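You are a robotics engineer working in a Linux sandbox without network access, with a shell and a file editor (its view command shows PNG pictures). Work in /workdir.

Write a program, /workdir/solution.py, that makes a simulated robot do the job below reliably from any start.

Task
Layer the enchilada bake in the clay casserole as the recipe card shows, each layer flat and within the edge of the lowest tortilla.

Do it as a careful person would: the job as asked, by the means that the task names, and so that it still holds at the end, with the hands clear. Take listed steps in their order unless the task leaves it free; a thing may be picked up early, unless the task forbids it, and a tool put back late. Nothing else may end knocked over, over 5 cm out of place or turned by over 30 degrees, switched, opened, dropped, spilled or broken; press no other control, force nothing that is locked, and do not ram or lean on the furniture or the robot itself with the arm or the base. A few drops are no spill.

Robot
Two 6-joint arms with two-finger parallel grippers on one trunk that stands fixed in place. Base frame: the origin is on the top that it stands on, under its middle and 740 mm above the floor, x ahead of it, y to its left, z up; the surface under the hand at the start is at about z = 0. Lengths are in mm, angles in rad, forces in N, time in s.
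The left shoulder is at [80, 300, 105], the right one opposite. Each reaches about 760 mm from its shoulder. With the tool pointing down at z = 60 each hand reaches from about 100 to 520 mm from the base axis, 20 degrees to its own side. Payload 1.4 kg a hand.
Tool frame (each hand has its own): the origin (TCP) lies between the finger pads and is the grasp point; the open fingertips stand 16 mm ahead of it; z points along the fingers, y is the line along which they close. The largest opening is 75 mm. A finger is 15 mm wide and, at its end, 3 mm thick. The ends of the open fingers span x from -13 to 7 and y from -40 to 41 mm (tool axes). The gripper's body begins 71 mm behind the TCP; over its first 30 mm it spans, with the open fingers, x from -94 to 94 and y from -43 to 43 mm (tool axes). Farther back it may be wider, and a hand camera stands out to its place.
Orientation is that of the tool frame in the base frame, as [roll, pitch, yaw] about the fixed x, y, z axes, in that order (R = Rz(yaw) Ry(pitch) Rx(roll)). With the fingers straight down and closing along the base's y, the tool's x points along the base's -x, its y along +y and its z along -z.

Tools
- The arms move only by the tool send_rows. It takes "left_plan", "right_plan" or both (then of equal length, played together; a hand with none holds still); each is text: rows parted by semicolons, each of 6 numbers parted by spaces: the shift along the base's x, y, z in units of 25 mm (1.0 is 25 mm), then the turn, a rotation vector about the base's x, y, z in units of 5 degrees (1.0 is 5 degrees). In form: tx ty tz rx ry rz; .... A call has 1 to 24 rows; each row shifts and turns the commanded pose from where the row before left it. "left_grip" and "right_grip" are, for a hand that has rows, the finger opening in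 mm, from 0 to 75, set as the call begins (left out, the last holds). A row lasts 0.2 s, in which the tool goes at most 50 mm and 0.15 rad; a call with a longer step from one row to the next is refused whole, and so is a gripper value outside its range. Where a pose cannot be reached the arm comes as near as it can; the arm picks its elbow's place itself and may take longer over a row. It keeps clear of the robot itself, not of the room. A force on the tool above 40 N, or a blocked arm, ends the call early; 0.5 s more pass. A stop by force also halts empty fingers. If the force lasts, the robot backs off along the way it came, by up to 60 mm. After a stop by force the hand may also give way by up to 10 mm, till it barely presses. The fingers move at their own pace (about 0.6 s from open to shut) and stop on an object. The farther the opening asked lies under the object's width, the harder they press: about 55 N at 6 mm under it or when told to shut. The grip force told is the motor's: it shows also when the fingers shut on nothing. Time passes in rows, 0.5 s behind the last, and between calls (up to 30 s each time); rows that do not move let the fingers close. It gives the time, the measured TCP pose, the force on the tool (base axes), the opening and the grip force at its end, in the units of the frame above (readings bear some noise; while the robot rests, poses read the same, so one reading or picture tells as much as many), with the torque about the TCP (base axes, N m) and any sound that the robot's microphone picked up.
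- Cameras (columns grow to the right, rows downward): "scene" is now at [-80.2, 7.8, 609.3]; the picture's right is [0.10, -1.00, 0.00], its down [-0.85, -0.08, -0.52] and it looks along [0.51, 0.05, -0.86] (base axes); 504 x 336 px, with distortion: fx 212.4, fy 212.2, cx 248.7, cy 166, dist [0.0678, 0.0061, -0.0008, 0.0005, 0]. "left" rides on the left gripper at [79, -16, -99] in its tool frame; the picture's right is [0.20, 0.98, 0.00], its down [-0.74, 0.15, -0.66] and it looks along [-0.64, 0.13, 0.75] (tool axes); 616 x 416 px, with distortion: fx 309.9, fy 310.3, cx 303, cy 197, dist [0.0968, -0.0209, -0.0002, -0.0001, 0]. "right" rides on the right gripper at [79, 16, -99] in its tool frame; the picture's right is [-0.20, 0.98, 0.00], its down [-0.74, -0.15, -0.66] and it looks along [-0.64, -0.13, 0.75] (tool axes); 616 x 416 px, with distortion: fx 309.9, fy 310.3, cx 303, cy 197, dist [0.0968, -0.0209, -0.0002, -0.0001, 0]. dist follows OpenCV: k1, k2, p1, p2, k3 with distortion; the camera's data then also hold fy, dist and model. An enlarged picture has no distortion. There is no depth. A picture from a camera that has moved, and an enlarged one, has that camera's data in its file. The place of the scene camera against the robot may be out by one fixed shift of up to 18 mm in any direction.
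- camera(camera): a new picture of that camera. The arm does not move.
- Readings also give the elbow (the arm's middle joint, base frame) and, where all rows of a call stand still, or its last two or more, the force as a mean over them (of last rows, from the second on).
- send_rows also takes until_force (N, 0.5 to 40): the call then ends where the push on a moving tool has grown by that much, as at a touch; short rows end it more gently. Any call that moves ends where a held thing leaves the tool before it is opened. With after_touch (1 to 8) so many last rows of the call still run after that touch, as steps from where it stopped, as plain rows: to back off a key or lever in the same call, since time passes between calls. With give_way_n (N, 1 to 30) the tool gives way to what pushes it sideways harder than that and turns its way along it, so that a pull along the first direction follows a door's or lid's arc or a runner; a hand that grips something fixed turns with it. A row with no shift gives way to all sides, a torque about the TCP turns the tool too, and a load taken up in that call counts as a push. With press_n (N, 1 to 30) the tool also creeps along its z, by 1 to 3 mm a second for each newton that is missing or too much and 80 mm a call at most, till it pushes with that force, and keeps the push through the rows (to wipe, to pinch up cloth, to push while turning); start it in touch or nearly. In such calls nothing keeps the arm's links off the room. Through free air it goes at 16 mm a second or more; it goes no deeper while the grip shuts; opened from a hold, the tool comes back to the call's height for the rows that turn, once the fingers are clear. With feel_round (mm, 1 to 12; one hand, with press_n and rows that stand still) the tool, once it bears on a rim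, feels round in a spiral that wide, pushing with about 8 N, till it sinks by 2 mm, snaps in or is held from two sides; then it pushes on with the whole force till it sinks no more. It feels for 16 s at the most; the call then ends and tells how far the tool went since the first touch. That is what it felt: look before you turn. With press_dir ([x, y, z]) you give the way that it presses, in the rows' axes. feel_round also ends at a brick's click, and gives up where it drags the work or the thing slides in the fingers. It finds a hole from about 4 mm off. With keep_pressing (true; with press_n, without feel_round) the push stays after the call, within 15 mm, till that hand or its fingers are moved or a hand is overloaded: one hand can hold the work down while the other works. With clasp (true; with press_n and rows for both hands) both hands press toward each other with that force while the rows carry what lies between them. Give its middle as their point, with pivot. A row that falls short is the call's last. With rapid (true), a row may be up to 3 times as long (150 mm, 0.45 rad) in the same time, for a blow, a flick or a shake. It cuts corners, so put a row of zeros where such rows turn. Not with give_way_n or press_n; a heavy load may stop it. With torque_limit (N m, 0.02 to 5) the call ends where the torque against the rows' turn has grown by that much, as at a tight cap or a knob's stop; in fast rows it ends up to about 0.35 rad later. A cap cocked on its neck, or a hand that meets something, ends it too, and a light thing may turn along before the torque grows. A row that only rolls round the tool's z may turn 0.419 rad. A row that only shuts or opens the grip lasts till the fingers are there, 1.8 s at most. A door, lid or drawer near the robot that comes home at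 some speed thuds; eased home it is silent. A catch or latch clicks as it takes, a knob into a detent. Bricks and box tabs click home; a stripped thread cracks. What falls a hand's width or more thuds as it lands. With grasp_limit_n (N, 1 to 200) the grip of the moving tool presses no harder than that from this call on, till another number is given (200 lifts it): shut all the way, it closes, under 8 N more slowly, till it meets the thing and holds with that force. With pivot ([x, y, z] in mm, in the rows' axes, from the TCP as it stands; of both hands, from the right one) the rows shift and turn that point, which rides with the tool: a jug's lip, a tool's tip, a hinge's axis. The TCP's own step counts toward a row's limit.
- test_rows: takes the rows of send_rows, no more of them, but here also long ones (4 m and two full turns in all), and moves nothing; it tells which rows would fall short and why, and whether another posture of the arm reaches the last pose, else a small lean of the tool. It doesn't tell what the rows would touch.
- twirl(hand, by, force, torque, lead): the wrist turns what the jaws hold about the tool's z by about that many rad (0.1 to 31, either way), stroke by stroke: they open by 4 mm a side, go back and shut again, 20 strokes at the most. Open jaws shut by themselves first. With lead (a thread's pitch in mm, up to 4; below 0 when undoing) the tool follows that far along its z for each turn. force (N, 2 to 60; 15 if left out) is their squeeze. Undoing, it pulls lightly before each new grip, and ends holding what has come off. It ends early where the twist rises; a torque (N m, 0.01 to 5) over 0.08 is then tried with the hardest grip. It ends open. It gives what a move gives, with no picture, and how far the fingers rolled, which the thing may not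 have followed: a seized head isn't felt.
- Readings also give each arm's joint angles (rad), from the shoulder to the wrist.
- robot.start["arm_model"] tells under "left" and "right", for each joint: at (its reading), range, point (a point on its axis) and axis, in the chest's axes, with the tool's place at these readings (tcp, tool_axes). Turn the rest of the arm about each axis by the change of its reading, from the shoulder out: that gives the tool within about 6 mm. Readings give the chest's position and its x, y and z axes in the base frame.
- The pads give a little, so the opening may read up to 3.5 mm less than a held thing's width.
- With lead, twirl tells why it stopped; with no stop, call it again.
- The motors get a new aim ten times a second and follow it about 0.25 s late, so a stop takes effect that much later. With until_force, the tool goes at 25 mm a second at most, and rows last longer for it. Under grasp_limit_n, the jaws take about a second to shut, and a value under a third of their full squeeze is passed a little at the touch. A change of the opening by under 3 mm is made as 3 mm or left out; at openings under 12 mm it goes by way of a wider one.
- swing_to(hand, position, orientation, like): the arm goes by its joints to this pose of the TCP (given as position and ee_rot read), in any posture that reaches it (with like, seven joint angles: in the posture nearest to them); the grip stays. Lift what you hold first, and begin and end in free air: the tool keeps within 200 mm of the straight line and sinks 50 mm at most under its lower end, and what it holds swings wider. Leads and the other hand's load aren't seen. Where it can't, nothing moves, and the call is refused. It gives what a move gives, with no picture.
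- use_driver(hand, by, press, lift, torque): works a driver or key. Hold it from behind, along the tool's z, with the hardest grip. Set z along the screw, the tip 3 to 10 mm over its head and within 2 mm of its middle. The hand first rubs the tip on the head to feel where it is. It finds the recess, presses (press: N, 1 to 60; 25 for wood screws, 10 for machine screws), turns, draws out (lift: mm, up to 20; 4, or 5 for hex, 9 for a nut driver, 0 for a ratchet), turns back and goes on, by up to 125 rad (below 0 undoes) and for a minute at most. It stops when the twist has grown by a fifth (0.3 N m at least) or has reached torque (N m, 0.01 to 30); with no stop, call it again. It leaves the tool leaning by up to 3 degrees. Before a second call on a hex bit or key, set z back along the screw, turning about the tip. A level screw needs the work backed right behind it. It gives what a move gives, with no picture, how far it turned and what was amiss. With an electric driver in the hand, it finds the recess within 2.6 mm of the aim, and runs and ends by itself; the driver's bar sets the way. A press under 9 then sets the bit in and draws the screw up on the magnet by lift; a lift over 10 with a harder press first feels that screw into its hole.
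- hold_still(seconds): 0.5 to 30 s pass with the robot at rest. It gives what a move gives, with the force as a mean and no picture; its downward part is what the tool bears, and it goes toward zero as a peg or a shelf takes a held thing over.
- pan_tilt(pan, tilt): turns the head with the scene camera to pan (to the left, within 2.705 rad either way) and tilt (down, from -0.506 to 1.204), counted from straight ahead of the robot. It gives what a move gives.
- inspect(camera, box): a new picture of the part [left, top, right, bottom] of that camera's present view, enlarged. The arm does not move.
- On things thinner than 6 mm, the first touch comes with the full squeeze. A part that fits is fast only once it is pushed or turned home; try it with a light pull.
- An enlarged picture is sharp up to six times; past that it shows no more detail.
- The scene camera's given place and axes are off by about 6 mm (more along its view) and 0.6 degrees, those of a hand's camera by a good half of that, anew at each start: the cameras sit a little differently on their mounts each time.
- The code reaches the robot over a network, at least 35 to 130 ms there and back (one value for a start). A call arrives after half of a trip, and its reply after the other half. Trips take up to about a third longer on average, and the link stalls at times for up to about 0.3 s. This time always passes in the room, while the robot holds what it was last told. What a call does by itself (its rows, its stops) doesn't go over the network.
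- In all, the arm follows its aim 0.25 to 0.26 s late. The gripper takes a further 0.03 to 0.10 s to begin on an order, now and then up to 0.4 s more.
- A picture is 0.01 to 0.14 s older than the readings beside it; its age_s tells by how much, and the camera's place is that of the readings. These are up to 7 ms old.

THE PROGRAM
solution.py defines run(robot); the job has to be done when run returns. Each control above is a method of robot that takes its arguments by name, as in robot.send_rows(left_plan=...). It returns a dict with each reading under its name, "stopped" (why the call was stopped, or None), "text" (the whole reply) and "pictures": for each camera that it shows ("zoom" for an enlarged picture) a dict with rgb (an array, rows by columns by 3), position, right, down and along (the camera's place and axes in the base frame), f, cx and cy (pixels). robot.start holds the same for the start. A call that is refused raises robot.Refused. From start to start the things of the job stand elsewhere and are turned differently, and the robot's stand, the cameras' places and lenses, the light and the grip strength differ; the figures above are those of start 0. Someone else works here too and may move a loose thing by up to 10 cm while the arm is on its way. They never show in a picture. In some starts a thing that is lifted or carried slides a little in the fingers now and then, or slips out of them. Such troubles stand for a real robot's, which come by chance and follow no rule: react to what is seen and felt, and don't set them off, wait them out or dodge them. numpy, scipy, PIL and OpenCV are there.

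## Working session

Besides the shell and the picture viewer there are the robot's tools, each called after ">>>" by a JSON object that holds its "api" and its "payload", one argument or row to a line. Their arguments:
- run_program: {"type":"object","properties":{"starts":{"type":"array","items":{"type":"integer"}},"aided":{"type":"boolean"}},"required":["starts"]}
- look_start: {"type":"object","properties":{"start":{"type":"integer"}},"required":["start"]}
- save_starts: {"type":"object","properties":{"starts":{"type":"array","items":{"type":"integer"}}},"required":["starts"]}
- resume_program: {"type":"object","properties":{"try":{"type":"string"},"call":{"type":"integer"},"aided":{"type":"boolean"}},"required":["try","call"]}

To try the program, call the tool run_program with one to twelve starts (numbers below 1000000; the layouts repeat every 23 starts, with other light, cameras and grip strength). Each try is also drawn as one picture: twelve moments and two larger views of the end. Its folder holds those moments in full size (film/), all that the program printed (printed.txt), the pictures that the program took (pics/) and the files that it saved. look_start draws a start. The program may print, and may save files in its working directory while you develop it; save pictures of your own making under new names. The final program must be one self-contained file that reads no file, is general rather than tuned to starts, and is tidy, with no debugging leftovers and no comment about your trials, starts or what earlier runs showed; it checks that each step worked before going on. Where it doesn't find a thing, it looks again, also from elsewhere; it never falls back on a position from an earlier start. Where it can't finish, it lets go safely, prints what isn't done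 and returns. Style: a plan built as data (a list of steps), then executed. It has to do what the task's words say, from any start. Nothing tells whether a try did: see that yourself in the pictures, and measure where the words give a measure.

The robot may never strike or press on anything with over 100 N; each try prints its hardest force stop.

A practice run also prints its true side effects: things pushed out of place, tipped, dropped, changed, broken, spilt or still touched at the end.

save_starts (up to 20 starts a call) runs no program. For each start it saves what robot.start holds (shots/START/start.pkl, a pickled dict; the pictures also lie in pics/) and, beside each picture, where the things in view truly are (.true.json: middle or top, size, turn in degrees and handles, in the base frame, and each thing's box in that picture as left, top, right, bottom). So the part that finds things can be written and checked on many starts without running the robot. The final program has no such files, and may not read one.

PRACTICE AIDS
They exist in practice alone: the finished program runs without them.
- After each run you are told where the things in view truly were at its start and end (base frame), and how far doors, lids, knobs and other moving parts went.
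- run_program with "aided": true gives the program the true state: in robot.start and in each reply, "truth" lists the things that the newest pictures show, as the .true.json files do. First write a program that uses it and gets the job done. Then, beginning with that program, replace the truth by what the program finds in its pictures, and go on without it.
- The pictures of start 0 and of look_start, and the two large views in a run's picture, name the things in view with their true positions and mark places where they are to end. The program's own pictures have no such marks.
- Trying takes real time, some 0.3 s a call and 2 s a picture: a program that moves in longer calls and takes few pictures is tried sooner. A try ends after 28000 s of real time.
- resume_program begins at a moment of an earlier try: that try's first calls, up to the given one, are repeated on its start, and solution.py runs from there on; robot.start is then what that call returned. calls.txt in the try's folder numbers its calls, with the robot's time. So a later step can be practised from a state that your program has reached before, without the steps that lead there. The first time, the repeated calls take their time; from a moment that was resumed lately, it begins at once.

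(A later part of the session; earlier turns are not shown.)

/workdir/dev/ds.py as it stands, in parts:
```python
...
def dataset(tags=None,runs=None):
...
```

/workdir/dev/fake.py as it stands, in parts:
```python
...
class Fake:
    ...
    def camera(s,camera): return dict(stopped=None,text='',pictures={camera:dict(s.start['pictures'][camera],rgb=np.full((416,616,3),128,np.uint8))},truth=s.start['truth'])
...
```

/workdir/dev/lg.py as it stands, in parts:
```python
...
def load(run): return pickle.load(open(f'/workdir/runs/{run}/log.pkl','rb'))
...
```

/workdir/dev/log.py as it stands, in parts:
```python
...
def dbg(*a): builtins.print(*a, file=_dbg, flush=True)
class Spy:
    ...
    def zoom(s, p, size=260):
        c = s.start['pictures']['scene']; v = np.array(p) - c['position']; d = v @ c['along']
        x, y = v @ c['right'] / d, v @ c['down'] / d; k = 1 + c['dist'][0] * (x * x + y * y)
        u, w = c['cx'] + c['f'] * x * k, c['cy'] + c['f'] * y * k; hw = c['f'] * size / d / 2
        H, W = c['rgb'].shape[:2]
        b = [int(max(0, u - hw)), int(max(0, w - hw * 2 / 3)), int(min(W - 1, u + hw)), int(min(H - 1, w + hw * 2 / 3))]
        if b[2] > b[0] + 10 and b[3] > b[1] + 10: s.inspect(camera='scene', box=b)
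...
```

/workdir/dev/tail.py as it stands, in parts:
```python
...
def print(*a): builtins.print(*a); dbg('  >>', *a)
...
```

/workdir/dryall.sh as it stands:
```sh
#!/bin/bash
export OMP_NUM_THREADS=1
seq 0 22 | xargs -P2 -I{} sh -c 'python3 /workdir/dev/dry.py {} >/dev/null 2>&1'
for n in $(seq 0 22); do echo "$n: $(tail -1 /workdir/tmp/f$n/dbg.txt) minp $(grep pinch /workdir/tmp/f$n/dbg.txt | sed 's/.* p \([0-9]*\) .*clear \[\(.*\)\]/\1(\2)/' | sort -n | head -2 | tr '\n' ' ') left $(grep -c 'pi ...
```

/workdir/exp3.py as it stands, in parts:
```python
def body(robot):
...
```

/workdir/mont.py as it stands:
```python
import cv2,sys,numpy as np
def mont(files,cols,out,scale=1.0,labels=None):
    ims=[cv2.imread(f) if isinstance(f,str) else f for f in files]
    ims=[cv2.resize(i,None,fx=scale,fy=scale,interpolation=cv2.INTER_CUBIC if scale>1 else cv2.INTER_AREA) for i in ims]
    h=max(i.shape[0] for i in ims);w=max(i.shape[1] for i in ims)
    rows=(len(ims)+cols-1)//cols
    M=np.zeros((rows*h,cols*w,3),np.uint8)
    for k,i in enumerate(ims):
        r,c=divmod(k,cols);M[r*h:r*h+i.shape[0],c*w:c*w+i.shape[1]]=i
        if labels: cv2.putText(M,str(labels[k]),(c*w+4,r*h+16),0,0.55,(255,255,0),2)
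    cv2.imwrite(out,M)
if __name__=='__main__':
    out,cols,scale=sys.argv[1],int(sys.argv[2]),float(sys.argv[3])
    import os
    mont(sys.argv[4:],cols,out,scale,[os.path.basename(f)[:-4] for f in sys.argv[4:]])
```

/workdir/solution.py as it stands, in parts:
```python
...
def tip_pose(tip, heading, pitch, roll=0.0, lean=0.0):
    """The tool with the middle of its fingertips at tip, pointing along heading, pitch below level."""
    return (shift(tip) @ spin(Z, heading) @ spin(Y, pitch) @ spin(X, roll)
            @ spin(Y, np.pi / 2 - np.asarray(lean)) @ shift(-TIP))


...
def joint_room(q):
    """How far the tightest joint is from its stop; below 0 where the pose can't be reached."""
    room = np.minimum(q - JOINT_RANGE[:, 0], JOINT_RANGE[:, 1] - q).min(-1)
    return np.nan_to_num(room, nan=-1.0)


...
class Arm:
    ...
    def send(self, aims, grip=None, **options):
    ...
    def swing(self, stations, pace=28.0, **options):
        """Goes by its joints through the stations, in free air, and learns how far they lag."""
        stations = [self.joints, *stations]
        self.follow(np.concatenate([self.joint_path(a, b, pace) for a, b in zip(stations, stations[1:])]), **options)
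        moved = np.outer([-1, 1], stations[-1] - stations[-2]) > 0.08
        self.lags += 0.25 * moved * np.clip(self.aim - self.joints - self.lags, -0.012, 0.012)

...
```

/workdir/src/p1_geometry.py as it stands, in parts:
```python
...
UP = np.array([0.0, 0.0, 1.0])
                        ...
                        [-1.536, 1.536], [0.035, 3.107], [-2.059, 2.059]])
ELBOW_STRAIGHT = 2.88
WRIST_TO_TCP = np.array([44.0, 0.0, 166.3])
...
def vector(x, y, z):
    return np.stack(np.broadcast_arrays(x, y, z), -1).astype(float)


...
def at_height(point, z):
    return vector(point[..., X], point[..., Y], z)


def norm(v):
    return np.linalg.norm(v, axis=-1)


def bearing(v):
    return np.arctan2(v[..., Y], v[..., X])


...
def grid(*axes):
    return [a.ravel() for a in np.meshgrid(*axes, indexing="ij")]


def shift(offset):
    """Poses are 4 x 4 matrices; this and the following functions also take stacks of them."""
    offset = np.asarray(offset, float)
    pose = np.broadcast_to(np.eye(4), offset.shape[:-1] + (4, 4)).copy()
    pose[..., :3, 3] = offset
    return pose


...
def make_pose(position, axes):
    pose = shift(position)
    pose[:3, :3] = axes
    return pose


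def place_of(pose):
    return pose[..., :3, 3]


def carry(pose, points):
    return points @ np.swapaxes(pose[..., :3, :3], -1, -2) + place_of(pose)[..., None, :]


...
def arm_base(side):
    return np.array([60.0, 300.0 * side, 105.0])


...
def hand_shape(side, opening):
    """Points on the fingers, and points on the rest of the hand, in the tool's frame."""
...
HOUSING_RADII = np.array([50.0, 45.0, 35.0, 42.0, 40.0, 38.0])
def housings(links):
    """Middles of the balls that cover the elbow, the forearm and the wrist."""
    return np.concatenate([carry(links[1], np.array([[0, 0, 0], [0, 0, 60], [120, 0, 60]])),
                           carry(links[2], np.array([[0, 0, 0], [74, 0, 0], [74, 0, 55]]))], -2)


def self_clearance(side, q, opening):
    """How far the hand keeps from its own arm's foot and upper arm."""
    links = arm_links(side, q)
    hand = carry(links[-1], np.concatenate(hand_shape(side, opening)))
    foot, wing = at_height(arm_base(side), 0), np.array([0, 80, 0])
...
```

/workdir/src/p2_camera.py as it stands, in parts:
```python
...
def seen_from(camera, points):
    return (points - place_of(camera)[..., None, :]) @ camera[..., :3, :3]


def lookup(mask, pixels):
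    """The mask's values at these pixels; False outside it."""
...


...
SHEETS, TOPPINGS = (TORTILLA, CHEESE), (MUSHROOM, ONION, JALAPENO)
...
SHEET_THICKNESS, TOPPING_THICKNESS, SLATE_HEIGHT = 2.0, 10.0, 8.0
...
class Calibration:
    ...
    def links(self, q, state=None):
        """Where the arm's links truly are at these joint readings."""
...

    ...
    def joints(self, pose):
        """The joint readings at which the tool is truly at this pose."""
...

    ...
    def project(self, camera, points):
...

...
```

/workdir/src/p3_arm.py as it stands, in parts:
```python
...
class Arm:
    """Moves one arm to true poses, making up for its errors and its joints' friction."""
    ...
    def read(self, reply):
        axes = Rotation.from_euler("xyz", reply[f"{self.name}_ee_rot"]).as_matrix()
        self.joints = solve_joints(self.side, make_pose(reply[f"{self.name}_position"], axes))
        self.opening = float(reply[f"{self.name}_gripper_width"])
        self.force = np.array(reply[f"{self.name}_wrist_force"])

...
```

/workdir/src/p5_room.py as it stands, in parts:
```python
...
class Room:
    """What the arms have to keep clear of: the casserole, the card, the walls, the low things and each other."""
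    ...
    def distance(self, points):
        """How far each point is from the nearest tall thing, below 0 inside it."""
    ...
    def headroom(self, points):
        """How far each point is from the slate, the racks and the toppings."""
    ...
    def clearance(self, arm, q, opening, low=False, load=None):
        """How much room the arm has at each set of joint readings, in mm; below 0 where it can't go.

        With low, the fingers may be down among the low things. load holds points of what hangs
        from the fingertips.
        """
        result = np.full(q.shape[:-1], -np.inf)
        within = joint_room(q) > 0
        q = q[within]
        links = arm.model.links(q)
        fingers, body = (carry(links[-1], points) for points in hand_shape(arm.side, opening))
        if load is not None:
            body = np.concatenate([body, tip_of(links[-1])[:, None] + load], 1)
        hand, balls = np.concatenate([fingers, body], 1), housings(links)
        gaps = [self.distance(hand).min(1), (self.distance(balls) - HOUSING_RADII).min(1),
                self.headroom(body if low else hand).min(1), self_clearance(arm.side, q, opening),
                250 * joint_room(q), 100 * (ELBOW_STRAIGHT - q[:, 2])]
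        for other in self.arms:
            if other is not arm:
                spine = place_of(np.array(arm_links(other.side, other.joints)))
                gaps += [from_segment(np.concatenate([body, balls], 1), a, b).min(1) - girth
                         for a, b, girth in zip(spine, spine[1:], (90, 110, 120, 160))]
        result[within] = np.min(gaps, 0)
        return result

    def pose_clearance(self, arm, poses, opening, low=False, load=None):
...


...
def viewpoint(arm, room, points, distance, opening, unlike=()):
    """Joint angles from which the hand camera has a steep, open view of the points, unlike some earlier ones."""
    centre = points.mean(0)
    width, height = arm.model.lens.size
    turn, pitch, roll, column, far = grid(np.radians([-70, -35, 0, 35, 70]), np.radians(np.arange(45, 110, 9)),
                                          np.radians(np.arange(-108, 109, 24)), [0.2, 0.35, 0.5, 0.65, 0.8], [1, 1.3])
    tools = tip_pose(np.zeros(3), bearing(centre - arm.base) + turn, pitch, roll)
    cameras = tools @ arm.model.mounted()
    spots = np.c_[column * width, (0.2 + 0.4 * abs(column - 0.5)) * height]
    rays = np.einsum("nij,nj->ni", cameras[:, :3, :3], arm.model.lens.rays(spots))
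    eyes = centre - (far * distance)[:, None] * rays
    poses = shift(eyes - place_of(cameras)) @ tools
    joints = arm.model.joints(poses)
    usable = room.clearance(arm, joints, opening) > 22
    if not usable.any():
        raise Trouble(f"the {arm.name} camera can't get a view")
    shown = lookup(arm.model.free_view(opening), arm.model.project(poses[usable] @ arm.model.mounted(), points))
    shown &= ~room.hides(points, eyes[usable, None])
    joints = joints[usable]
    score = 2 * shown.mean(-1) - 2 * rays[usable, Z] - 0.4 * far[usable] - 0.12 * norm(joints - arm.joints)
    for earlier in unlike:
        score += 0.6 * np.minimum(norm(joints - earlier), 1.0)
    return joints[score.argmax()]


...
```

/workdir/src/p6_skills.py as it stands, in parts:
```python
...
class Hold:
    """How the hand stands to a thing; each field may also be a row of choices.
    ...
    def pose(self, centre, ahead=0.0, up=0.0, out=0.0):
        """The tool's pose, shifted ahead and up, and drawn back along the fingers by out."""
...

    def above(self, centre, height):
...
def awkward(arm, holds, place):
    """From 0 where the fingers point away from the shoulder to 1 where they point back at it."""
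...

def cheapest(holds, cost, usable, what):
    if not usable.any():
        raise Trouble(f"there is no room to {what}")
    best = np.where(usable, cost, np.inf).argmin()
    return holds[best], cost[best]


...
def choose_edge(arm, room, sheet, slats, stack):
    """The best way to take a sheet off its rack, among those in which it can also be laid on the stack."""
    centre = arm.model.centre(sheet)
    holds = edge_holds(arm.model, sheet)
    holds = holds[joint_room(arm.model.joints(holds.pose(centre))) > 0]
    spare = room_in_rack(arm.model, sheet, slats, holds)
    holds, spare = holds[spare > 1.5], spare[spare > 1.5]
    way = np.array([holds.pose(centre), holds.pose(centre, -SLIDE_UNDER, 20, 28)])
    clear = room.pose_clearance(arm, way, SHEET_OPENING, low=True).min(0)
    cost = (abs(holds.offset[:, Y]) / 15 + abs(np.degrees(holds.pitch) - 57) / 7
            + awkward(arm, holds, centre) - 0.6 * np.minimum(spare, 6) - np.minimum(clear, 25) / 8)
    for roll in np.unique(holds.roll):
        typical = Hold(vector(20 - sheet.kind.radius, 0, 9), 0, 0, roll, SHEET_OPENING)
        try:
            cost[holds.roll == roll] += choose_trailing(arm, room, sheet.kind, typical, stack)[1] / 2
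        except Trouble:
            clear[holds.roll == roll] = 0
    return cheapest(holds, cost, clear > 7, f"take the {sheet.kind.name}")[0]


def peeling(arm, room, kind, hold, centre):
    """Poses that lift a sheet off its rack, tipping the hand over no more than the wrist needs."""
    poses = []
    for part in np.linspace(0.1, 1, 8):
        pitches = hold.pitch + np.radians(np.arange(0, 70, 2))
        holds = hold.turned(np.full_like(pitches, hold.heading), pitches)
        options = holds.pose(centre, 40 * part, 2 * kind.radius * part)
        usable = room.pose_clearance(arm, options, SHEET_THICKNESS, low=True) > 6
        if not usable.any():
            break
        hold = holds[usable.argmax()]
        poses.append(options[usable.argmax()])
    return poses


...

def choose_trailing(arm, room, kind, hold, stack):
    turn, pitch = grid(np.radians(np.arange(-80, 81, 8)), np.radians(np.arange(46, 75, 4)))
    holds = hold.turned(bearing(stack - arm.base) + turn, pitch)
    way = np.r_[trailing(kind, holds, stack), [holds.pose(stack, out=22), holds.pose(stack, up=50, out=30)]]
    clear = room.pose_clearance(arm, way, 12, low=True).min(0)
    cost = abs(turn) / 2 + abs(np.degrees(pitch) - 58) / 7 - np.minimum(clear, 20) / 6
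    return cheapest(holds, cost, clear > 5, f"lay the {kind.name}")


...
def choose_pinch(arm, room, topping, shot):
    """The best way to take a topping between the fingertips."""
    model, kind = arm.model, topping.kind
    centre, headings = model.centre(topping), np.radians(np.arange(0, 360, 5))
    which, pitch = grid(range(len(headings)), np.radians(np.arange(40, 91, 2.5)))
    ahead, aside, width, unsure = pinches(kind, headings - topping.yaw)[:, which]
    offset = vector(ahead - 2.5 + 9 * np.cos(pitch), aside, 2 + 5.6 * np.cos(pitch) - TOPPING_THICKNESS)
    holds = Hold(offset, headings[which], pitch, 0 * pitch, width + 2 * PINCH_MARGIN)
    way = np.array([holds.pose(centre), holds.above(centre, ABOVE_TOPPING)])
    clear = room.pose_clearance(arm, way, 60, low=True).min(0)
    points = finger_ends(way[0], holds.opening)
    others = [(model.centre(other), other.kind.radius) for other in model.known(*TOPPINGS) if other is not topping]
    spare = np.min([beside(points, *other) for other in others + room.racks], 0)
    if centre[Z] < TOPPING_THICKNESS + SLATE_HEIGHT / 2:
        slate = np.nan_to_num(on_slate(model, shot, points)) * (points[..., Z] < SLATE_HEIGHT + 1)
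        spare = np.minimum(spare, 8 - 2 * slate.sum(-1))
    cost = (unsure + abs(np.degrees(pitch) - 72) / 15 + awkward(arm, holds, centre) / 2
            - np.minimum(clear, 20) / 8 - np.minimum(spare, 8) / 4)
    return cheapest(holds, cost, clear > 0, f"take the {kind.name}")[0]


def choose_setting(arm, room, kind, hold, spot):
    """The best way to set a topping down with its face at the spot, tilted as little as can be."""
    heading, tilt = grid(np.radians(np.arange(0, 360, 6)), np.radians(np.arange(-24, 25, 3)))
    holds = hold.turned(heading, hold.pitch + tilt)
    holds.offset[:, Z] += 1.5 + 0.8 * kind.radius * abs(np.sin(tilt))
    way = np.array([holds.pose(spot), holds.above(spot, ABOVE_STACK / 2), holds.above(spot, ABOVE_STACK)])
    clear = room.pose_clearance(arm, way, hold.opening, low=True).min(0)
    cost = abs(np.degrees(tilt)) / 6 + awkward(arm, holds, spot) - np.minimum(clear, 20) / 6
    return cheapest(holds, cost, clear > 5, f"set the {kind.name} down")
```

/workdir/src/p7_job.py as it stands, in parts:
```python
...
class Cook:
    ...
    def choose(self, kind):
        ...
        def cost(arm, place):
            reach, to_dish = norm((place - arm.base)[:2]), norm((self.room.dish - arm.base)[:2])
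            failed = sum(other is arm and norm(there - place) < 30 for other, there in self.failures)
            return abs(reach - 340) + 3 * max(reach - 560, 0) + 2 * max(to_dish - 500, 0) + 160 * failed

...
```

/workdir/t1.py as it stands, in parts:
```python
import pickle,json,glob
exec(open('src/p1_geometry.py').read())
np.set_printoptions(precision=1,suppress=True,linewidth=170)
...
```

```bash
cd /workdir && grep -E "edge|held|>>" tmp/f3/dbg.txt | cut -c1-150 | sed -n '1,14p'; tail -14 tmp/f22/dbg.txt | cut -c1-150 | head -7; cat > an25.py <<'EOF'
import sys; sys.path.insert(0,'/workdir/dev')
from ds import *
from fake import Fake
L=pickle.load(open('/workdir/tmp/layouts.pkl','rb'))
for n in (7,9,4,14):
    arm=Arm(Fake(n),'right'); m=arm.model
    T=[t for t in L[n] if t['name'][:4] in TOP]; t=max(T,key=lambda t:min(norm((np.array(t['centre'])-arm_base(s))[:2]) for s in (1,-1)))
    c=np.array(t['centre'])+5*UP; print(n,t['name'],c,t['yaw'],norm((c-arm.base)[:2]),np.degrees(bearing(c-arm.base)))
    for p in (36,38,40,42,44,46,48,50):
        P=np.radians(p); h=Hold(vector(-2.5+9*np.cos(P),0,2+5.6*np.cos(P)-10),bearing(c-arm.base),P,0.,50)
        q=m.joints(h.pose(c)); q2=m.joints(h.above(c,45)); body=carry(h.pose(c),hand_shape(-1,50)[1])
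        print('  ',p,q.round(2),q2[2].round(2),'lowest',body[:,2].min().round(1))
EOF
python3 an25.py
```

```text
   edge right [245,19,19] hd 10 p 57 r -90 off [-53.6,-3.0,-3.4] w 26 spare 3.5
   held [-53.2,-1.8,9.0] tip [232,14,153] 2.0
   edge right [155,-436,19] hd 165 p 61 r -90 off [-40.6,9.0,-4.2] w 26 spare 6.2
   held [-39.5,10.0,9.0] tip [153,-445,129] 2.0
   held [5.9,0.5,-6.1] 25.0
   held [1.6,0.0,-10.1] 25.0
   held [3.9,-0.5,-9.4] 25.0
   edge left [377,125,19] hd 0 p 57 r 90 off [-52.7,12.0,-3.4] w 26 spare 5.0
   held [-54.0,13.4,9.0] tip [365,137,153] 2.0
  >> layer 4, tortilla 1 of 1: there is no room to lay the tortilla
  >> layer 4, tortilla 1 of 1: there is no room to lay the tortilla
  >> layer 4, tortilla 1 of 1: there is no room to lay the tortilla
  >> layer 4, tortilla 1 of 1: there is no room to lay the tortilla
  >> layer 4, tortilla 1 of 1: there is no room to lay the tortilla
   pinch right [525,-279,18] ja[0,0,0] turn 118 hd 5 p 72 r 0 off [0.2,0.0,-6.3] w 46 clear [68]
   grip 0 -> 25.0 tip [524.1,-277.5,8.0] hd 6 p 73 F [-1,0,-1] 0.1
   held [-0.7,0.0,-10.0] 25.0
   grip 37 -> 37.0 tip [268.3,145.1,36.7] hd 67 p 73 F [-1,0,-1] 0.1
== layer 9, jalapeno ring 3 of 3 t 689 cpu 10
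  >> layer 9, jalapeno ring 3 of 3: the jalapeno ring is not where it was
   grip 14 -> 14.0 tip [nan,nan,nan] hd -9223372036854775808 p -9223372036854775808 F [-1,0,-1] 0.1
7 jalapeno ring [ 702. -115.   10.] -49.0 668.1234915792139 16.074970839282667
   36 [0.28 1.01 1.   0.17 1.57 0.  ] 1.13 lowest -10.5
   38 [0.28 1.04 0.92 0.26 1.57 0.  ] 1.06 lowest -5.5
   40 [0.28 1.08 0.82 0.35 1.57 0.  ] 0.97 lowest -0.4
   42 [0.28 1.12 0.71 0.45 1.57 0.  ] 0.86 lowest 4.7
   44 [0.28 1.19 0.55 0.57 1.57 0.  ] 0.74 lowest 9.8
   46 [0.28  nan  nan  nan  nan 0.  ] 0.57 lowest 14.9
   48 [0.28  nan  nan  nan  nan 0.  ] nan lowest 19.9
   50 [0.28  nan  nan  nan  nan 0.  ] nan lowest 24.9
9 mushroom slice [ 694. -117.   10.] 120.0 659.8825653099194 16.10044238625715
   36 [0.28 0.97 1.08 0.13 1.57 0.  ] 1.2 lowest -10.5
   38 [0.28 0.99 1.01 0.22 1.57 0.  ] 1.13 lowest -5.5
   40 [0.28 1.03 0.92 0.3  1.57 0.  ] 1.05 lowest -0.4
   42 [0.28 1.06 0.83 0.39 1.57 0.  ] 0.95 lowest 4.7
   44 [0.28 1.11 0.71 0.5  1.57 0.  ] 0.85 lowest 9.8
   46 [0.28 1.18 0.55 0.62 1.57 0.  ] 0.72 lowest 14.9
   48 [0.28  nan  nan  nan  nan 0.  ] 0.53 lowest 19.9
   50 [0.28  nan  nan  nan  nan 0.  ] nan lowest 24.9
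4 jalapeno ring [ 613. -111.   10.] 179.0 584.4056810127704 18.86899945506142
   36 [ 0.33  0.67  1.62 -0.11  1.57  0.  ] 1.69 lowest -10.5
   38 [ 0.33  0.69  1.57 -0.04  1.57  0.  ] 1.64 lowest -5.5
   40 [0.33 0.7  1.52 0.03 1.57 0.  ] 1.58 lowest -0.4
   42 [0.33 0.72 1.47 0.1  1.57 0.  ] 1.53 lowest 4.7
   44 [0.33 0.73 1.42 0.17 1.57 0.  ] 1.47 lowest 9.8
   46 [0.33 0.76 1.36 0.25 1.57 0.  ] 1.4 lowest 14.9
   48 [0.33 0.78 1.3  0.32 1.57 0.  ] 1.33 lowest 19.9
   50 [0.33 0.81 1.23 0.4  1.57 0.  ] 1.26 lowest 24.9
14 onion slice [ 620. -205.   10.] -156.0 568.000880281008 9.628156128486703
   36 [ 0.17  0.62  1.72 -0.15  1.57  0.  ] 1.78 lowest -10.5
   38 [ 0.17  0.63  1.67 -0.08  1.57  0.  ] 1.73 lowest -5.5
   40 [ 0.17  0.64  1.62 -0.01  1.57  0.  ] 1.68 lowest -0.4
   42 [0.17 0.66 1.57 0.06 1.57 0.  ] 1.62 lowest 4.7
   44 [0.17 0.67 1.52 0.13 1.57 0.  ] 1.56 lowest 9.8
   46 [0.17 0.69 1.47 0.2  1.57 0.  ] 1.5 lowest 14.9
   48 [0.17 0.71 1.41 0.27 1.57 0.  ] 1.44 lowest 19.9
   50 [0.17 0.74 1.35 0.34 1.57 0.  ] 1.38 lowest 24.9
```

```bash
cd /workdir && python3 - <<'EOF'
def sub(p,*pairs):
    s=open(p).read()
    for a,b in pairs:
        assert a in s,(p,a)
        s=s.replace(a,b)
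    open(p,'w').write(s)
open('/workdir/dev/sub.py','w').write('''def sub(p,*pairs):
    p='/workdir/src/'+p if '/' not in p else p
    s=open(p).read()
    for a,b in pairs:
        assert s.count(a)==1,(p,s.count(a),a)
        s=s.replace(a,b)
    open(p,'w').write(s)
''')
import sys; sys.path.insert(0,'dev'); from sub import sub
sub('p1_geometry.py',("ELBOW_STRAIGHT = 2.88","ELBOW_LEAST = 0.38"))
sub('p5_room.py',("100 * (ELBOW_STRAIGHT - q[:, 2])","70 * (q[:, 2] - ELBOW_LEAST)"),
 ("self.headroom(body if low else hand).min(1), self_clearance(arm.side, q, opening),",
  "(self.headroom(body) + SLATE_HEIGHT if low else self.headroom(hand)).min(1),\n                self_clearance(arm.side, q, opening),"),
 ("With low, the fingers may be down among the low things. load holds points of what hangs\n        from the fingertips.",
  "With low, the fingers may be down among the low things, and the hand close over them. load\n        holds points of what hangs from the fingertips."))
sub('p3_arm.py',('''        self.opening = float(''','''        if np.isnan(self.joints).any():
            self.joints = np.delete(reply[f"{self.name}_joint angles"], 2)
        self.opening = float('''))
sub('p6_skills.py',('''def cheapest(''','''def crowding(clear):
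    return 5 * np.exp(-np.maximum(clear, 0) / 9)


def cheapest('''),
 ("- 0.6 * np.minimum(spare, 6) - np.minimum(clear, 25) / 8)","+ crowding(clear) - 0.6 * np.minimum(spare, 6))"),
 ("choose_trailing(arm, room, sheet.kind, typical, stack)[1] / 2","choose_trailing(arm, room, sheet.kind, typical, stack, 10)[1]"),
 ("def choose_trailing(arm, room, kind, hold, stack):","def choose_trailing(arm, room, kind, hold, stack, least=2):"),
 ("abs(np.degrees(pitch) - 58) / 7 - np.minimum(clear, 20) / 6\n    return cheapest(holds, cost, clear > 5,","abs(np.degrees(pitch) - 58) / 7 + crowding(clear)\n    return cheapest(holds, cost, clear > least,"),
 ("np.radians(np.arange(-80, 81, 8))","np.radians(np.arange(-120, 121, 8))"),
 ("            - np.minimum(clear, 20) / 8 - np.minimum(spare, 8) / 4)","            + crowding(clear) - np.minimum(spare, 8) / 4)"),
 ("np.radians(np.arange(40, 91, 2.5))","np.radians(np.r_[42:50:1.5, 52:91:4])"),
 ("clear > 0, f\"take the {kind.name}\"","clear > 3, f\"take the {kind.name}\""),
 ("awkward(arm, holds, spot) - np.minimum(clear, 20) / 6","awkward(arm, holds, spot) + crowding(clear)"),
 ("low=True) > 6\n","low=True) > 9\n"))
sub('p7_job.py',("            return abs(reach - 340) + 3 * max(reach - 560, 0) + 2 * max(to_dish - 500, 0) + 160 * failed",
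 "            way = np.linspace(at_height(arm.base, 70), at_height(place, 70), 20)\n            return (abs(reach - 340) + 3 * max(reach - 540, 0) + (6 if kind in SHEETS else 1) * max(to_dish - 520, 0)\n                    + 5 * max(50 - self.room.distance(way - 0.0)[-6:].min(), 0) + 400 * failed)"))
EOF
python3 - <<'EOF'
import sys; sys.path.insert(0,'/workdir/dev')
from ds import *
L=pickle.load(open('/workdir/tmp/layouts.pkl','rb'))
for n in range(23):
    d=np.array([t for t in L[n] if 'cass' in t['name']][0]['centre'])
    print(n,d[:2],[int(norm((d-arm_base(s))[:2])) for s in (1,-1)],[(t['name'][0],t['centre'][:2],[int(norm((np.array(t['centre'])-arm_base(s))[:2])) for s in (1,-1)]) for t in L[n] if t['name'][:4] in TOP and norm((np.array(t['centre'])-arm_base(1))[:2])<norm((np.array(t['centre'])-arm_base(-1))[:2])+40])
EOF
```

```text
0 [352. 129.] [338, 518] []
1 [284.  20.] [358, 390] []
2 [305. 124.] [301, 489] [('m', [463.0, 76.0], [461, 551])]
3 [ 252. -216.] [550, 209] []
4 [276. 140.] [268, 490] [('m', [420.0, 67.0], [428, 514]), ('o', [399.0, -2.0], [454, 451])]
5 [298. 135.] [289, 495] [('j', [495.0, -15.0], [537, 520])]
6 [292. 139.] [282, 496] [('j', [494.0, -10.0], [533, 521]), ('j', [437.0, 2.0], [480, 483])]
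7 [279. 139.] [271, 490] [('m', [473.0, -11.0], [517, 504]), ('o', [467.0, 117.0], [446, 582])]
8 [343.  31.] [390, 435] []
9 [310. 129.] [302, 496] [('o', [468.0, 43.0], [482, 533])]
10 [300.  29.] [361, 407] [('m', [460.0, 33.0], [480, 520]), ('j', [464.0, -31.0], [522, 485])]
11 [316. 133.] [305, 503] [('m', [496.0, 27.0], [514, 545]), ('j', [486.0, 201.0], [437, 657])]
12 [302.  25.] [366, 405] [('j', [453.0, 82.0], [449, 548])]
13 [318. 118.] [315, 491] [('o', [461.0, 37.0], [479, 523])]
14 [321.  26.] [378, 417] []
15 [325. 127.] [316, 502] [('m', [478.0, 160.0], [440, 621])]
16 [359. 134.] [341, 527] [('o', [502.0, -15.0], [542, 525])]
17 [261. 132.] [261, 476] [('m', [480.0, 51.0], [488, 547])]
18 [297. 130.] [291, 490] [('o', [495.0, 129.0], [467, 610])]
19 [336.  25.] [389, 426] [('o', [492.0, -2.0], [527, 524])]
20 [310. 131.] [301, 498] [('j', [481.0, 49.0], [490, 546])]
21 [295. 123.] [294, 483] [('o', [474.0, 43.0], [487, 537])]
22 [295. 127.] [291, 487] [('m', [447.0, 57.0], [456, 526])]
```

```bash
cd /workdir && python3 - <<'EOF'
import sys; sys.path.insert(0,'dev'); from sub import sub
sub('p7_job.py',("            way = np.linspace(at_height(arm.base, 70), at_height(place, 70), 20)\n            return (abs(reach - 340) + 3 * max(reach - 540, 0) + (6 if kind in SHEETS else 1) * max(to_dish - 520, 0)\n                    + 5 * max(50 - self.room.distance(way - 0.0)[-6:].min(), 0) + 400 * failed)",
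"            return (abs(reach - 340) + 3 * max(reach - 540, 0) + 6 * max(to_dish - 520, 0)\n                    + 400 * failed + 25 * (arm is not self.busy))"))
sub('p5_room.py',("[0.2, 0.35, 0.5, 0.65, 0.8], [1, 1.3])","[0.2, 0.35, 0.5, 0.65, 0.8], [1, 1.3, 1.6])"),
("- 0.4 * far[usable]","- 0.8 * far[usable]"))
EOF
./dryall.sh
```

```text
0: end 725.4000000000245 calls 508 pics 106 cpu 13 minp 46(12) 64(31)  left 0
1: end 819.4000000000394 calls 553 pics 118 cpu 15 minp 52(26) 56(37)  left 0
2: end 818.6000000000386 calls 570 pics 122 cpu 15 minp 46(14) 48(20)  left 1
3: end 819.2000000000373 calls 581 pics 127 cpu 16 minp 52(30) 56(27)  left 0
      1   >> layer 9, jalapeno ring 2 of 3: there is no room to take the jalapeno ring
      5   >> layer 9, jalapeno ring 3 of 3: there is no room to take the jalapeno ring
      1   >> layer 9, jalapeno ring 3 of 3: the left camera can't get a view
      1   >> Not done: layer 9, jalapeno ring 3 of 3; check layer 9; take the hands away
4: end 940.8000000000633 calls 651 pics 145 cpu 17 minp 44(8) 52(23)  left 1
5: end 715.6000000000226 calls 507 pics 107 cpu 11 minp 52(23) 64(29)  left 0
6: end 695.8000000000194 calls 504 pics 107 cpu 12 minp 60(40) 68(17)  left 0
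7: end 716.2000000000224 calls 506 pics 105 cpu 14 minp 50(23) 60(36)  left 2
      2   >> layer 9, jalapeno ring 3 of 3: there is no room to take the jalapeno ring
      1   >> layer 9, jalapeno ring 3 of 3: the left camera can't get a view
      1   >> layer 9, jalapeno ring 3 of 3: there is no room to take the jalapeno ring
      1   >> layer 9, jalapeno ring 3 of 3: the left camera can't get a view
      1   >> layer 9, jalapeno ring 3 of 3: there is no room to take the jalapeno ring
8: end 704.8000000000211 calls 504 pics 106 cpu 13 minp 60(22) 60(34)  left 0
9: end 271.79999999999495 calls 191 pics 45 cpu 5 minp 72(28)  left 0
      6   >> layer 3, mushroom slice 2 of 3: there is no room to take the mushroom slice
      1   >> Not done: layer 3, mushroom slice 2 of 3; layer 3, mushroom slice 3 of 3; check layer 3; layer 4, tortilla 1 of 1; 
10: end 1636.4000000001483 calls 998 pics 239 cpu 29 minp 56(25) 60(22)  left 1
      2   >> layer 3, mushroom slice 3 of 3: no mushroom slice is to be seen
11: end 731.8000000000253 calls 535 pics 117 cpu 15 minp 72(24) 72(30)  left 2
12: end 880.4000000000478 calls 612 pics 135 cpu 18 minp 50(20) 52(26)  left 1
13: end 775.8000000000325 calls 534 pics 113 cpu 15 minp 52(30) 60(22)  left 1
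14: end 967.8000000000637 calls 652 pics 147 cpu 21 minp 44(6) 60(26)  left 0
15: end 1517.2000000001292 calls 1002 pics 242 cpu 29 minp 52(21) 60(31)  left 1
      2   >> layer 3, mushroom slice 3 of 3: no mushroom slice is to be seen
16: end 804.400000000035 calls 575 pics 128 cpu 16 minp 50(18) 60(38)  left 0
17: end 701.8000000000204 calls 493 pics 102 cpu 13 minp 52(30) 72(28)  left 1
18: end 821.0000000000383 calls 566 pics 123 cpu 14 minp 60(28) 60(32)  left 1
19: end 700.0000000000206 calls 497 pics 105 cpu 13 minp 56(28) 56(38)  left 0
20: end 795.2000000000345 calls 559 pics 121 cpu 15 minp 52(25) 52(28)  left 1
21: end 828.6000000000408 calls 587 pics 130 cpu 17 minp 50(24) 56(38)  left 1
22: end 779.2000000000337 calls 537 pics 114 cpu 15 minp 56(21) 60(33)  left 1
```

```bash
cd /workdir && cat > an26.py <<'EOF'
import sys; sys.path.insert(0,'/workdir/dev')
from ds import *
from fake import Fake
L=pickle.load(open('/workdir/tmp/layouts.pkl','rb'))
for n,nm in ((7,'jala'),(9,'mush'),(3,'jala'),(4,'jala'),(14,'onio')):
  dish=np.array([t for t in L[n] if 'cass' in t['name']][0]['centre']); dx,dy=(-90,-350) if dish[1]<-100 else (0,-100) if dish[1]<80 else (0,0)
  print(n,[(t['name'][0],t['centre']) for t in L[n] if t['name'][:4] in TOP],[(t['centre'],t['yaw']) for t in L[n] if 'board' in t['name']])
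  for t in L[n]:
    if nm not in t['name']: continue
    arm=Arm(Fake(n),'right'); m=arm.model; room=Room([arm],at_height(dish,43),shift([547+dx,126+dy,0]),750+dx*2/3,-475+dy)
    c=np.array(t['centre'])+5*UP
    hd,P=grid(np.radians(np.arange(0,360,2.5)),np.radians(np.arange(36,91,1.)))
    h=Hold(vector(-2.5+9*np.cos(P),0,2+5.6*np.cos(P)-10),hd,P,0*P,50+0*P)
    for w in (60,40):
        cl=room.pose_clearance(arm,h.pose(c),w,True); cl2=room.pose_clearance(arm,h.above(c,45),w,True); i=np.minimum(cl,cl2).argmax()
        if min(cl[i],cl2[i])<20:
            pose=h[i].pose(c); f,b=(carry(pose,x) for x in hand_shape(-1,w)); q=m.joints(pose); links=m.links(q)
            print('  ',w,c,'best',np.degrees([hd[i],P[i]]),cl[i].round(1),cl2[i].round(1),'fing',room.distance(f).min().round(1),'body',room.distance(b).min().round(1),'balls',(room.distance(housings(links))-HOUSING_RADII).round(0),'low',b[:,2].min().round(1),q[2].round(2))
EOF
python3 an26.py
```

```text
7 [('m', [409.0, -328.0, 13.0]), ('m', [473.0, -11.0, 5.0]), ('m', [486.0, -230.0, 13.0]), ('o', [467.0, 117.0, 5.0]), ('o', [554.0, -164.0, 13.0]), ('o', [695.0, -259.0, 5.0]), ('j', [477.0, -389.0, 5.0]), ('j', [635.0, -268.0, 5.0]), ('j', [702.0, -115.0, 5.0])] []
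   60 [ 702. -115.   10.] best [50. 37.] -9.0 10.2 fing 5.8 body -9.0 balls [171. 178. 149.  86.  79.  45.] low -8.0 0.47
   40 [ 702. -115.   10.] best [50. 38.] -5.5 12.3 fing 11.6 body -4.8 balls [173. 178. 144.  84.  77.  43.] low -5.5 0.31
9 [('m', [694.0, -117.0, 5.0]), ('m', [491.0, -308.0, 13.0]), ('m', [526.0, -138.0, 13.0]), ('o', [481.0, -400.0, 5.0]), ('o', [468.0, 43.0, 5.0]), ('o', [629.0, -289.0, 5.0]), ('j', [422.0, -425.0, 5.0]), ('j', [446.0, -42.0, 5.0]), ('j', [530.0, -208.0, 13.0])] [([471.0, -219.0, 4.0], -90.0)]
   60 [ 694. -117.   10.] best [52.5 38. ] -7.0 12.7 fing 8.6 body -7.0 balls [169. 176. 151.  88.  82.  47.] low -5.5 0.48
   40 [ 694. -117.   10.] best [52.5 39. ] -3.2 10.0 fing 14.0 body -3.1 balls [171. 177. 147.  86.  80.  44.] low -2.9 0.33
3 [('m', [422.0, -748.0, 5.0]), ('m', [611.0, -557.0, 5.0]), ('m', [487.0, -560.0, 13.0]), ('o', [467.0, -618.0, 13.0]), ('o', [304.0, -752.0, 5.0]), ('o', [362.0, -583.0, 13.0]), ('j', [423.0, -372.0, 5.0]), ('j', [609.0, -460.0, 5.0]), ('j', [496.0, -675.0, 13.0])] []
   60 [ 609. -460.   10.] best [47.5 36. ] -14.1 4.7 fing -0.0 body -14.1 balls [136. 199. 130.  59.  72.  76.] low -10.5 0.77
   40 [ 609. -460.   10.] best [47.5 37. ] -9.5 9.0 fing 6.3 body -9.5 balls [134. 197. 129.  57.  70.  74.] low -8.0 0.74
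4 [('m', [402.0, -103.0, 13.0]), ('m', [420.0, 67.0, 5.0]), ('m', [429.0, -192.0, 13.0]), ('o', [544.0, -323.0, 13.0]), ('o', [612.0, -166.0, 5.0]), ('j', [416.0, -402.0, 5.0]), ('j', [546.0, -383.0, 5.0]), ('o', [399.0, -2.0, 5.0]), ('j', [613.0, -111.0, 5.0])] [([471.0, -219.0, 4.0], -90.0)]
   60 [ 613. -111.   10.] best [70. 44.] 7.3 28.6 fing 8.6 body 7.3 balls [170. 178. 192.  82.  78.  71.] low 9.8 0.88
   40 [ 613. -111.   10.] best [62.5 44. ] 8.4 28.5 fing 8.4 body 8.4 balls [171. 180. 207.  79.  73.  65.] low 9.8 1.05
14 [('m', [461.0, -73.0, 5.0]), ('m', [427.0, -499.0, 5.0]), ('m', [543.0, -261.0, 13.0]), ('o', [620.0, -205.0, 5.0]), ('o', [617.0, -372.0, 5.0]), ('o', [520.0, -485.0, 5.0]), ('j', [447.0, -159.0, 5.0]), ('j', [389.0, -145.0, 5.0]), ('j', [507.0, -378.0, 13.0])] []
   60 [ 620. -205.   10.] best [72.5 42. ] 4.7 8.4 fing 5.2 body 4.8 balls [177. 199. 174.  76.  78.  70.] low 4.7 0.71
   40 [ 620. -205.   10.] best [72.5 42. ] 4.7 8.4 fing 8.2 body 4.8 balls [177. 199. 174.  76.  78.  70.] low 4.7 0.71
```

```bash
cd /workdir && python3 - <<'EOF'
import sys; sys.path.insert(0,'/workdir/dev')
from ds import *
from mont import mont
ims=[];lab=[]
for run,c in (('013_start7',(702,-115,10)),('013_start9',(694,-117,10)),('013_start3',(609,-460,10))):
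    best=[]
    for r,m,sh,x,T in dataset(runs=[run]):
        if x['h']!='right': continue
        cam=m.camera(sh.joints); px=m.project(cam,np.array([c],float))
        if lookup(sh.free,px)[0]: best.append((norm(place_of(cam)-c),x['file'],px[0]))
    best.sort(key=lambda b:b[0])
    for d,f,px in best[:2]:
        im=cv2.imread(f); cv2.circle(im,tuple(px.astype(int)),22,(255,0,255),1); ims.append(im); lab.append(f'{run[9:]} {d:.0f}')
mont(ims,3,'tmp/m.png',0.85,lab)
L=pickle.load(open('/workdir/tmp/layouts.pkl','rb'))
print({n:[(t['centre'],t['size'],t['yaw']) for t in L[n] if 'card' in t['name']] for n in L if any('card' in t['name'] for t in L[n])})
EOF
```

```text
{2: [([641.0, 126.0, 133.0], [420.0, 193.0, 265.0], -90.0)], 6: [([639.0, 158.0, 133.0], [420.0, 193.0, 265.0], -87.0)], 10: [([636.0, 44.0, 133.0], [420.0, 193.0, 265.0], -90.0)], 12: [([641.0, 26.0, 133.0], [420.0, 193.0, 265.0], -90.0)], 15: [([641.0, 126.0, 133.0], [420.0, 193.0, 265.0], -90.0)]}
```

View /workdir/tmp/m.png

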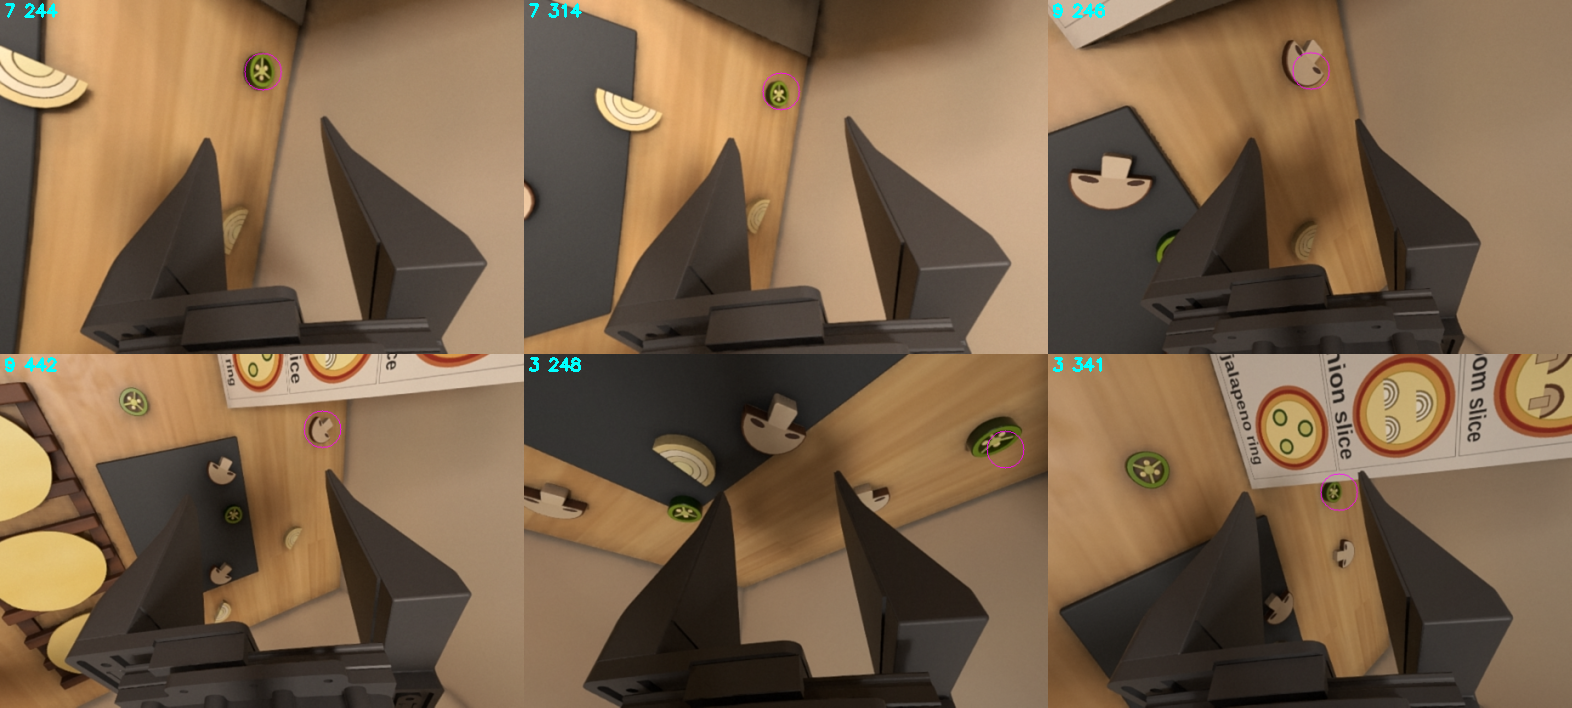

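```bash
cd /workdir && cat > exp4.py <<'EOF'
def _body(robot):
    arm = Arm(robot, 'right'); m = arm.model; c = robot.start['pictures']['scene']; eye = np.array(c['position']); out = []
    centre = np.array([300., -200, 230])
    to = (centre - eye) / norm(centre - eye)
    for k, (hd, p, roll) in enumerate([(0, 32, 0), (0, 32, 90), (0, 32, -90), (20, 80, 0), (20, 80, 90), (60, -10, 0)]):
        P = tip_pose(np.zeros(3), np.radians(hd), np.radians(p), np.radians(roll)); P = shift(centre + [70, 0, 0] - carry(P, np.array([[-20., 0, -70]]))[0]) @ P
        q = m.joints(P)
        if joint_room(q) < 0: dbg('skip', k); continue
        arm.swing([q], grip=46); arm.send([arm.aim]); robot.zoom(centre + [70, 0, 0], 420)
        pic = robot.calls[-1][3]['pictures']; out.append((k, arm.pose, pic))
    pickle.dump(out, open('poses.pkl', 'wb'))
def run(robot):
    robot = Spy(robot); _body(robot)
EOF
cat src/p*.py dev/log.py exp4.py > solution.py
```

```text
(no output)
```

>>> {"api": "run_program", "payload": {
  "starts": [0],
  "aided": true
}}

```text
start 0: the program ran to its end; ended at 38 s after 20 calls; force stops 0; side effects: none; picture: runs/014_start0/film.png
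truly, at the start (base frame, mm): sauced tortilla middle [258.0, 362.0, 19.0], its own corners [[303.0, 310.0, 18.0], [311.0, 406.0, 19.0], [214.0, 415.0, 19.0], [206.0, 317.0, 19.0]], 100% lying open; sauced tortilla middle [273.0, 527.0, 19.0], its own corners [[338.0, 505.0, 19.0], [295.0, 592.0, 19.0], [207.0, 550.0, 19.0], [250.0, 461.0, 19.0]], 100% lying open; sauced tortilla middle [413.0, 432.0, 19.0], its own corners [[481.0, 447.0, 19.0], [399.0, 499.0, 19.0], [347.0, 418.0, 19.0], [428.0, 364.0, 19.0]], 100% lying open; cheese slice middle [282.0, -118.0, 19.0], its own corners [[313.0, -165.0, 19.0], [328.0, -87.0, 19.0], [251.0, -72.0, 19.0], [235.0, -150.0, 19.0]], 100% lying open; cheese slice middle [256.0, -248.0, 19.0], its own corners [[303.0, -278.0, 19.0], [285.0, -201.0, 19.0], [208.0, -218.0, 19.0], [225.0, -296.0, 19.0]], 100% lying open; cheese slice middle [230.0, -377.0, 19.0], its own corners [[286.0, -385.0, 19.0], [238.0, -323.0, 19.0], [175.0, -369.0, 19.0], [221.0, -433.0, 19.0]], 100% lying open; mushroom slice middle [544.0, -336.0, 13.0], turned 103.0 degrees; mushroom slice middle [414.0, -219.0, 13.0], turned -90.0 degrees; mushroom slice middle [414.0, -299.0, 13.0], turned -83.0 degrees; onion slice middle [511.0, -141.0, 13.0], turned -139.0 degrees; onion slice middle [596.0, -124.0, 5.0], turned 88.0 degrees; onion slice middle [498.0, -63.0, 5.0], turned -70.0 degrees; jalapeno ring middle [436.0, -59.0, 5.0], turned 172.0 degrees; jalapeno ring middle [622.0, -341.0, 5.0], turned 172.0 degrees; jalapeno ring middle [487.0, -208.0, 13.0], turned -179.0 degrees; clay casserole middle [352.0, 129.0, 22.0], turned -96.0 degrees
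truly, at the end (base frame, mm): sauced tortilla middle [258.0, 362.0, 19.0], its own corners [[303.0, 310.0, 18.0], [311.0, 406.0, 19.0], [214.0, 415.0, 19.0], [206.0, 317.0, 19.0]], 100% lying open; sauced tortilla middle [273.0, 527.0, 19.0], its own corners [[338.0, 505.0, 19.0], [295.0, 592.0, 19.0], [207.0, 550.0, 19.0], [250.0, 461.0, 19.0]], 100% lying open; sauced tortilla middle [413.0, 432.0, 19.0], its own corners [[481.0, 447.0, 19.0], [399.0, 499.0, 19.0], [347.0, 418.0, 19.0], [428.0, 364.0, 19.0]], 100% lying open; cheese slice middle [282.0, -118.0, 19.0], its own corners [[313.0, -165.0, 19.0], [328.0, -87.0, 19.0], [251.0, -72.0, 19.0], [235.0, -150.0, 19.0]], 100% lying open; cheese slice middle [256.0, -248.0, 19.0], its own corners [[303.0, -278.0, 19.0], [285.0, -201.0, 19.0], [208.0, -218.0, 19.0], [225.0, -296.0, 19.0]], 100% lying open; cheese slice middle [230.0, -377.0, 19.0], its own corners [[286.0, -385.0, 19.0], [238.0, -323.0, 19.0], [175.0, -369.0, 19.0], [221.0, -433.0, 19.0]], 100% lying open; mushroom slice middle [544.0, -336.0, 13.0], turned 103.0 degrees; mushroom slice middle [414.0, -219.0, 13.0], turned -90.0 degrees; mushroom slice middle [414.0, -299.0, 13.0], turned -83.0 degrees; onion slice middle [511.0, -141.0, 13.0], turned -139.0 degrees; onion slice middle [596.0, -124.0, 5.0], turned 88.0 degrees; onion slice middle [498.0, -63.0, 5.0], turned -70.0 degrees; jalapeno ring middle [436.0, -59.0, 5.0], turned 172.0 degrees; jalapeno ring middle [487.0, -208.0, 13.0], turned -179.0 degrees; clay casserole middle [352.0, 129.0, 22.0], turned -96.0 degrees; square slatted rack middle [339.0, 439.0, 9.0], turned -95.0 degrees
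```

```bash
cd /workdir && cat > an27.py <<'EOF'
import sys; sys.path.insert(0,'/workdir/dev')
from ds import *
from mont import mont
out=pickle.load(open('runs/014_start0/poses.pkl','rb')); fs=sorted(glob.glob('runs/014_start0/pics/*zoom*.png')); ims=[]
for (k,P,pic),f in zip(out,fs):
    c=list(pic.values())[0]; im=cv2.imread(f)
    cam=make_pose(c['position'],np.array([c['right'],c['down'],c['along']]).T)
    for pts,col in zip(hand_shape(-1,46),((0,255,0),(255,0,255))):
        v=seen_from(cam,carry(P,pts)); px=v[:,:2]/v[:,2:]*c['f']+[c['cx'],c['cy']]
        for p in px: cv2.circle(im,tuple(p.astype(int)),2,col,-1)
    im=(255*(im/255.)**0.6).astype(np.uint8); ims.append(im)
print(im.shape); mont(ims,3,'tmp/m.png',520/im.shape[1])
EOF
python3 an27.py
```

```text
(332, 504, 3)
```

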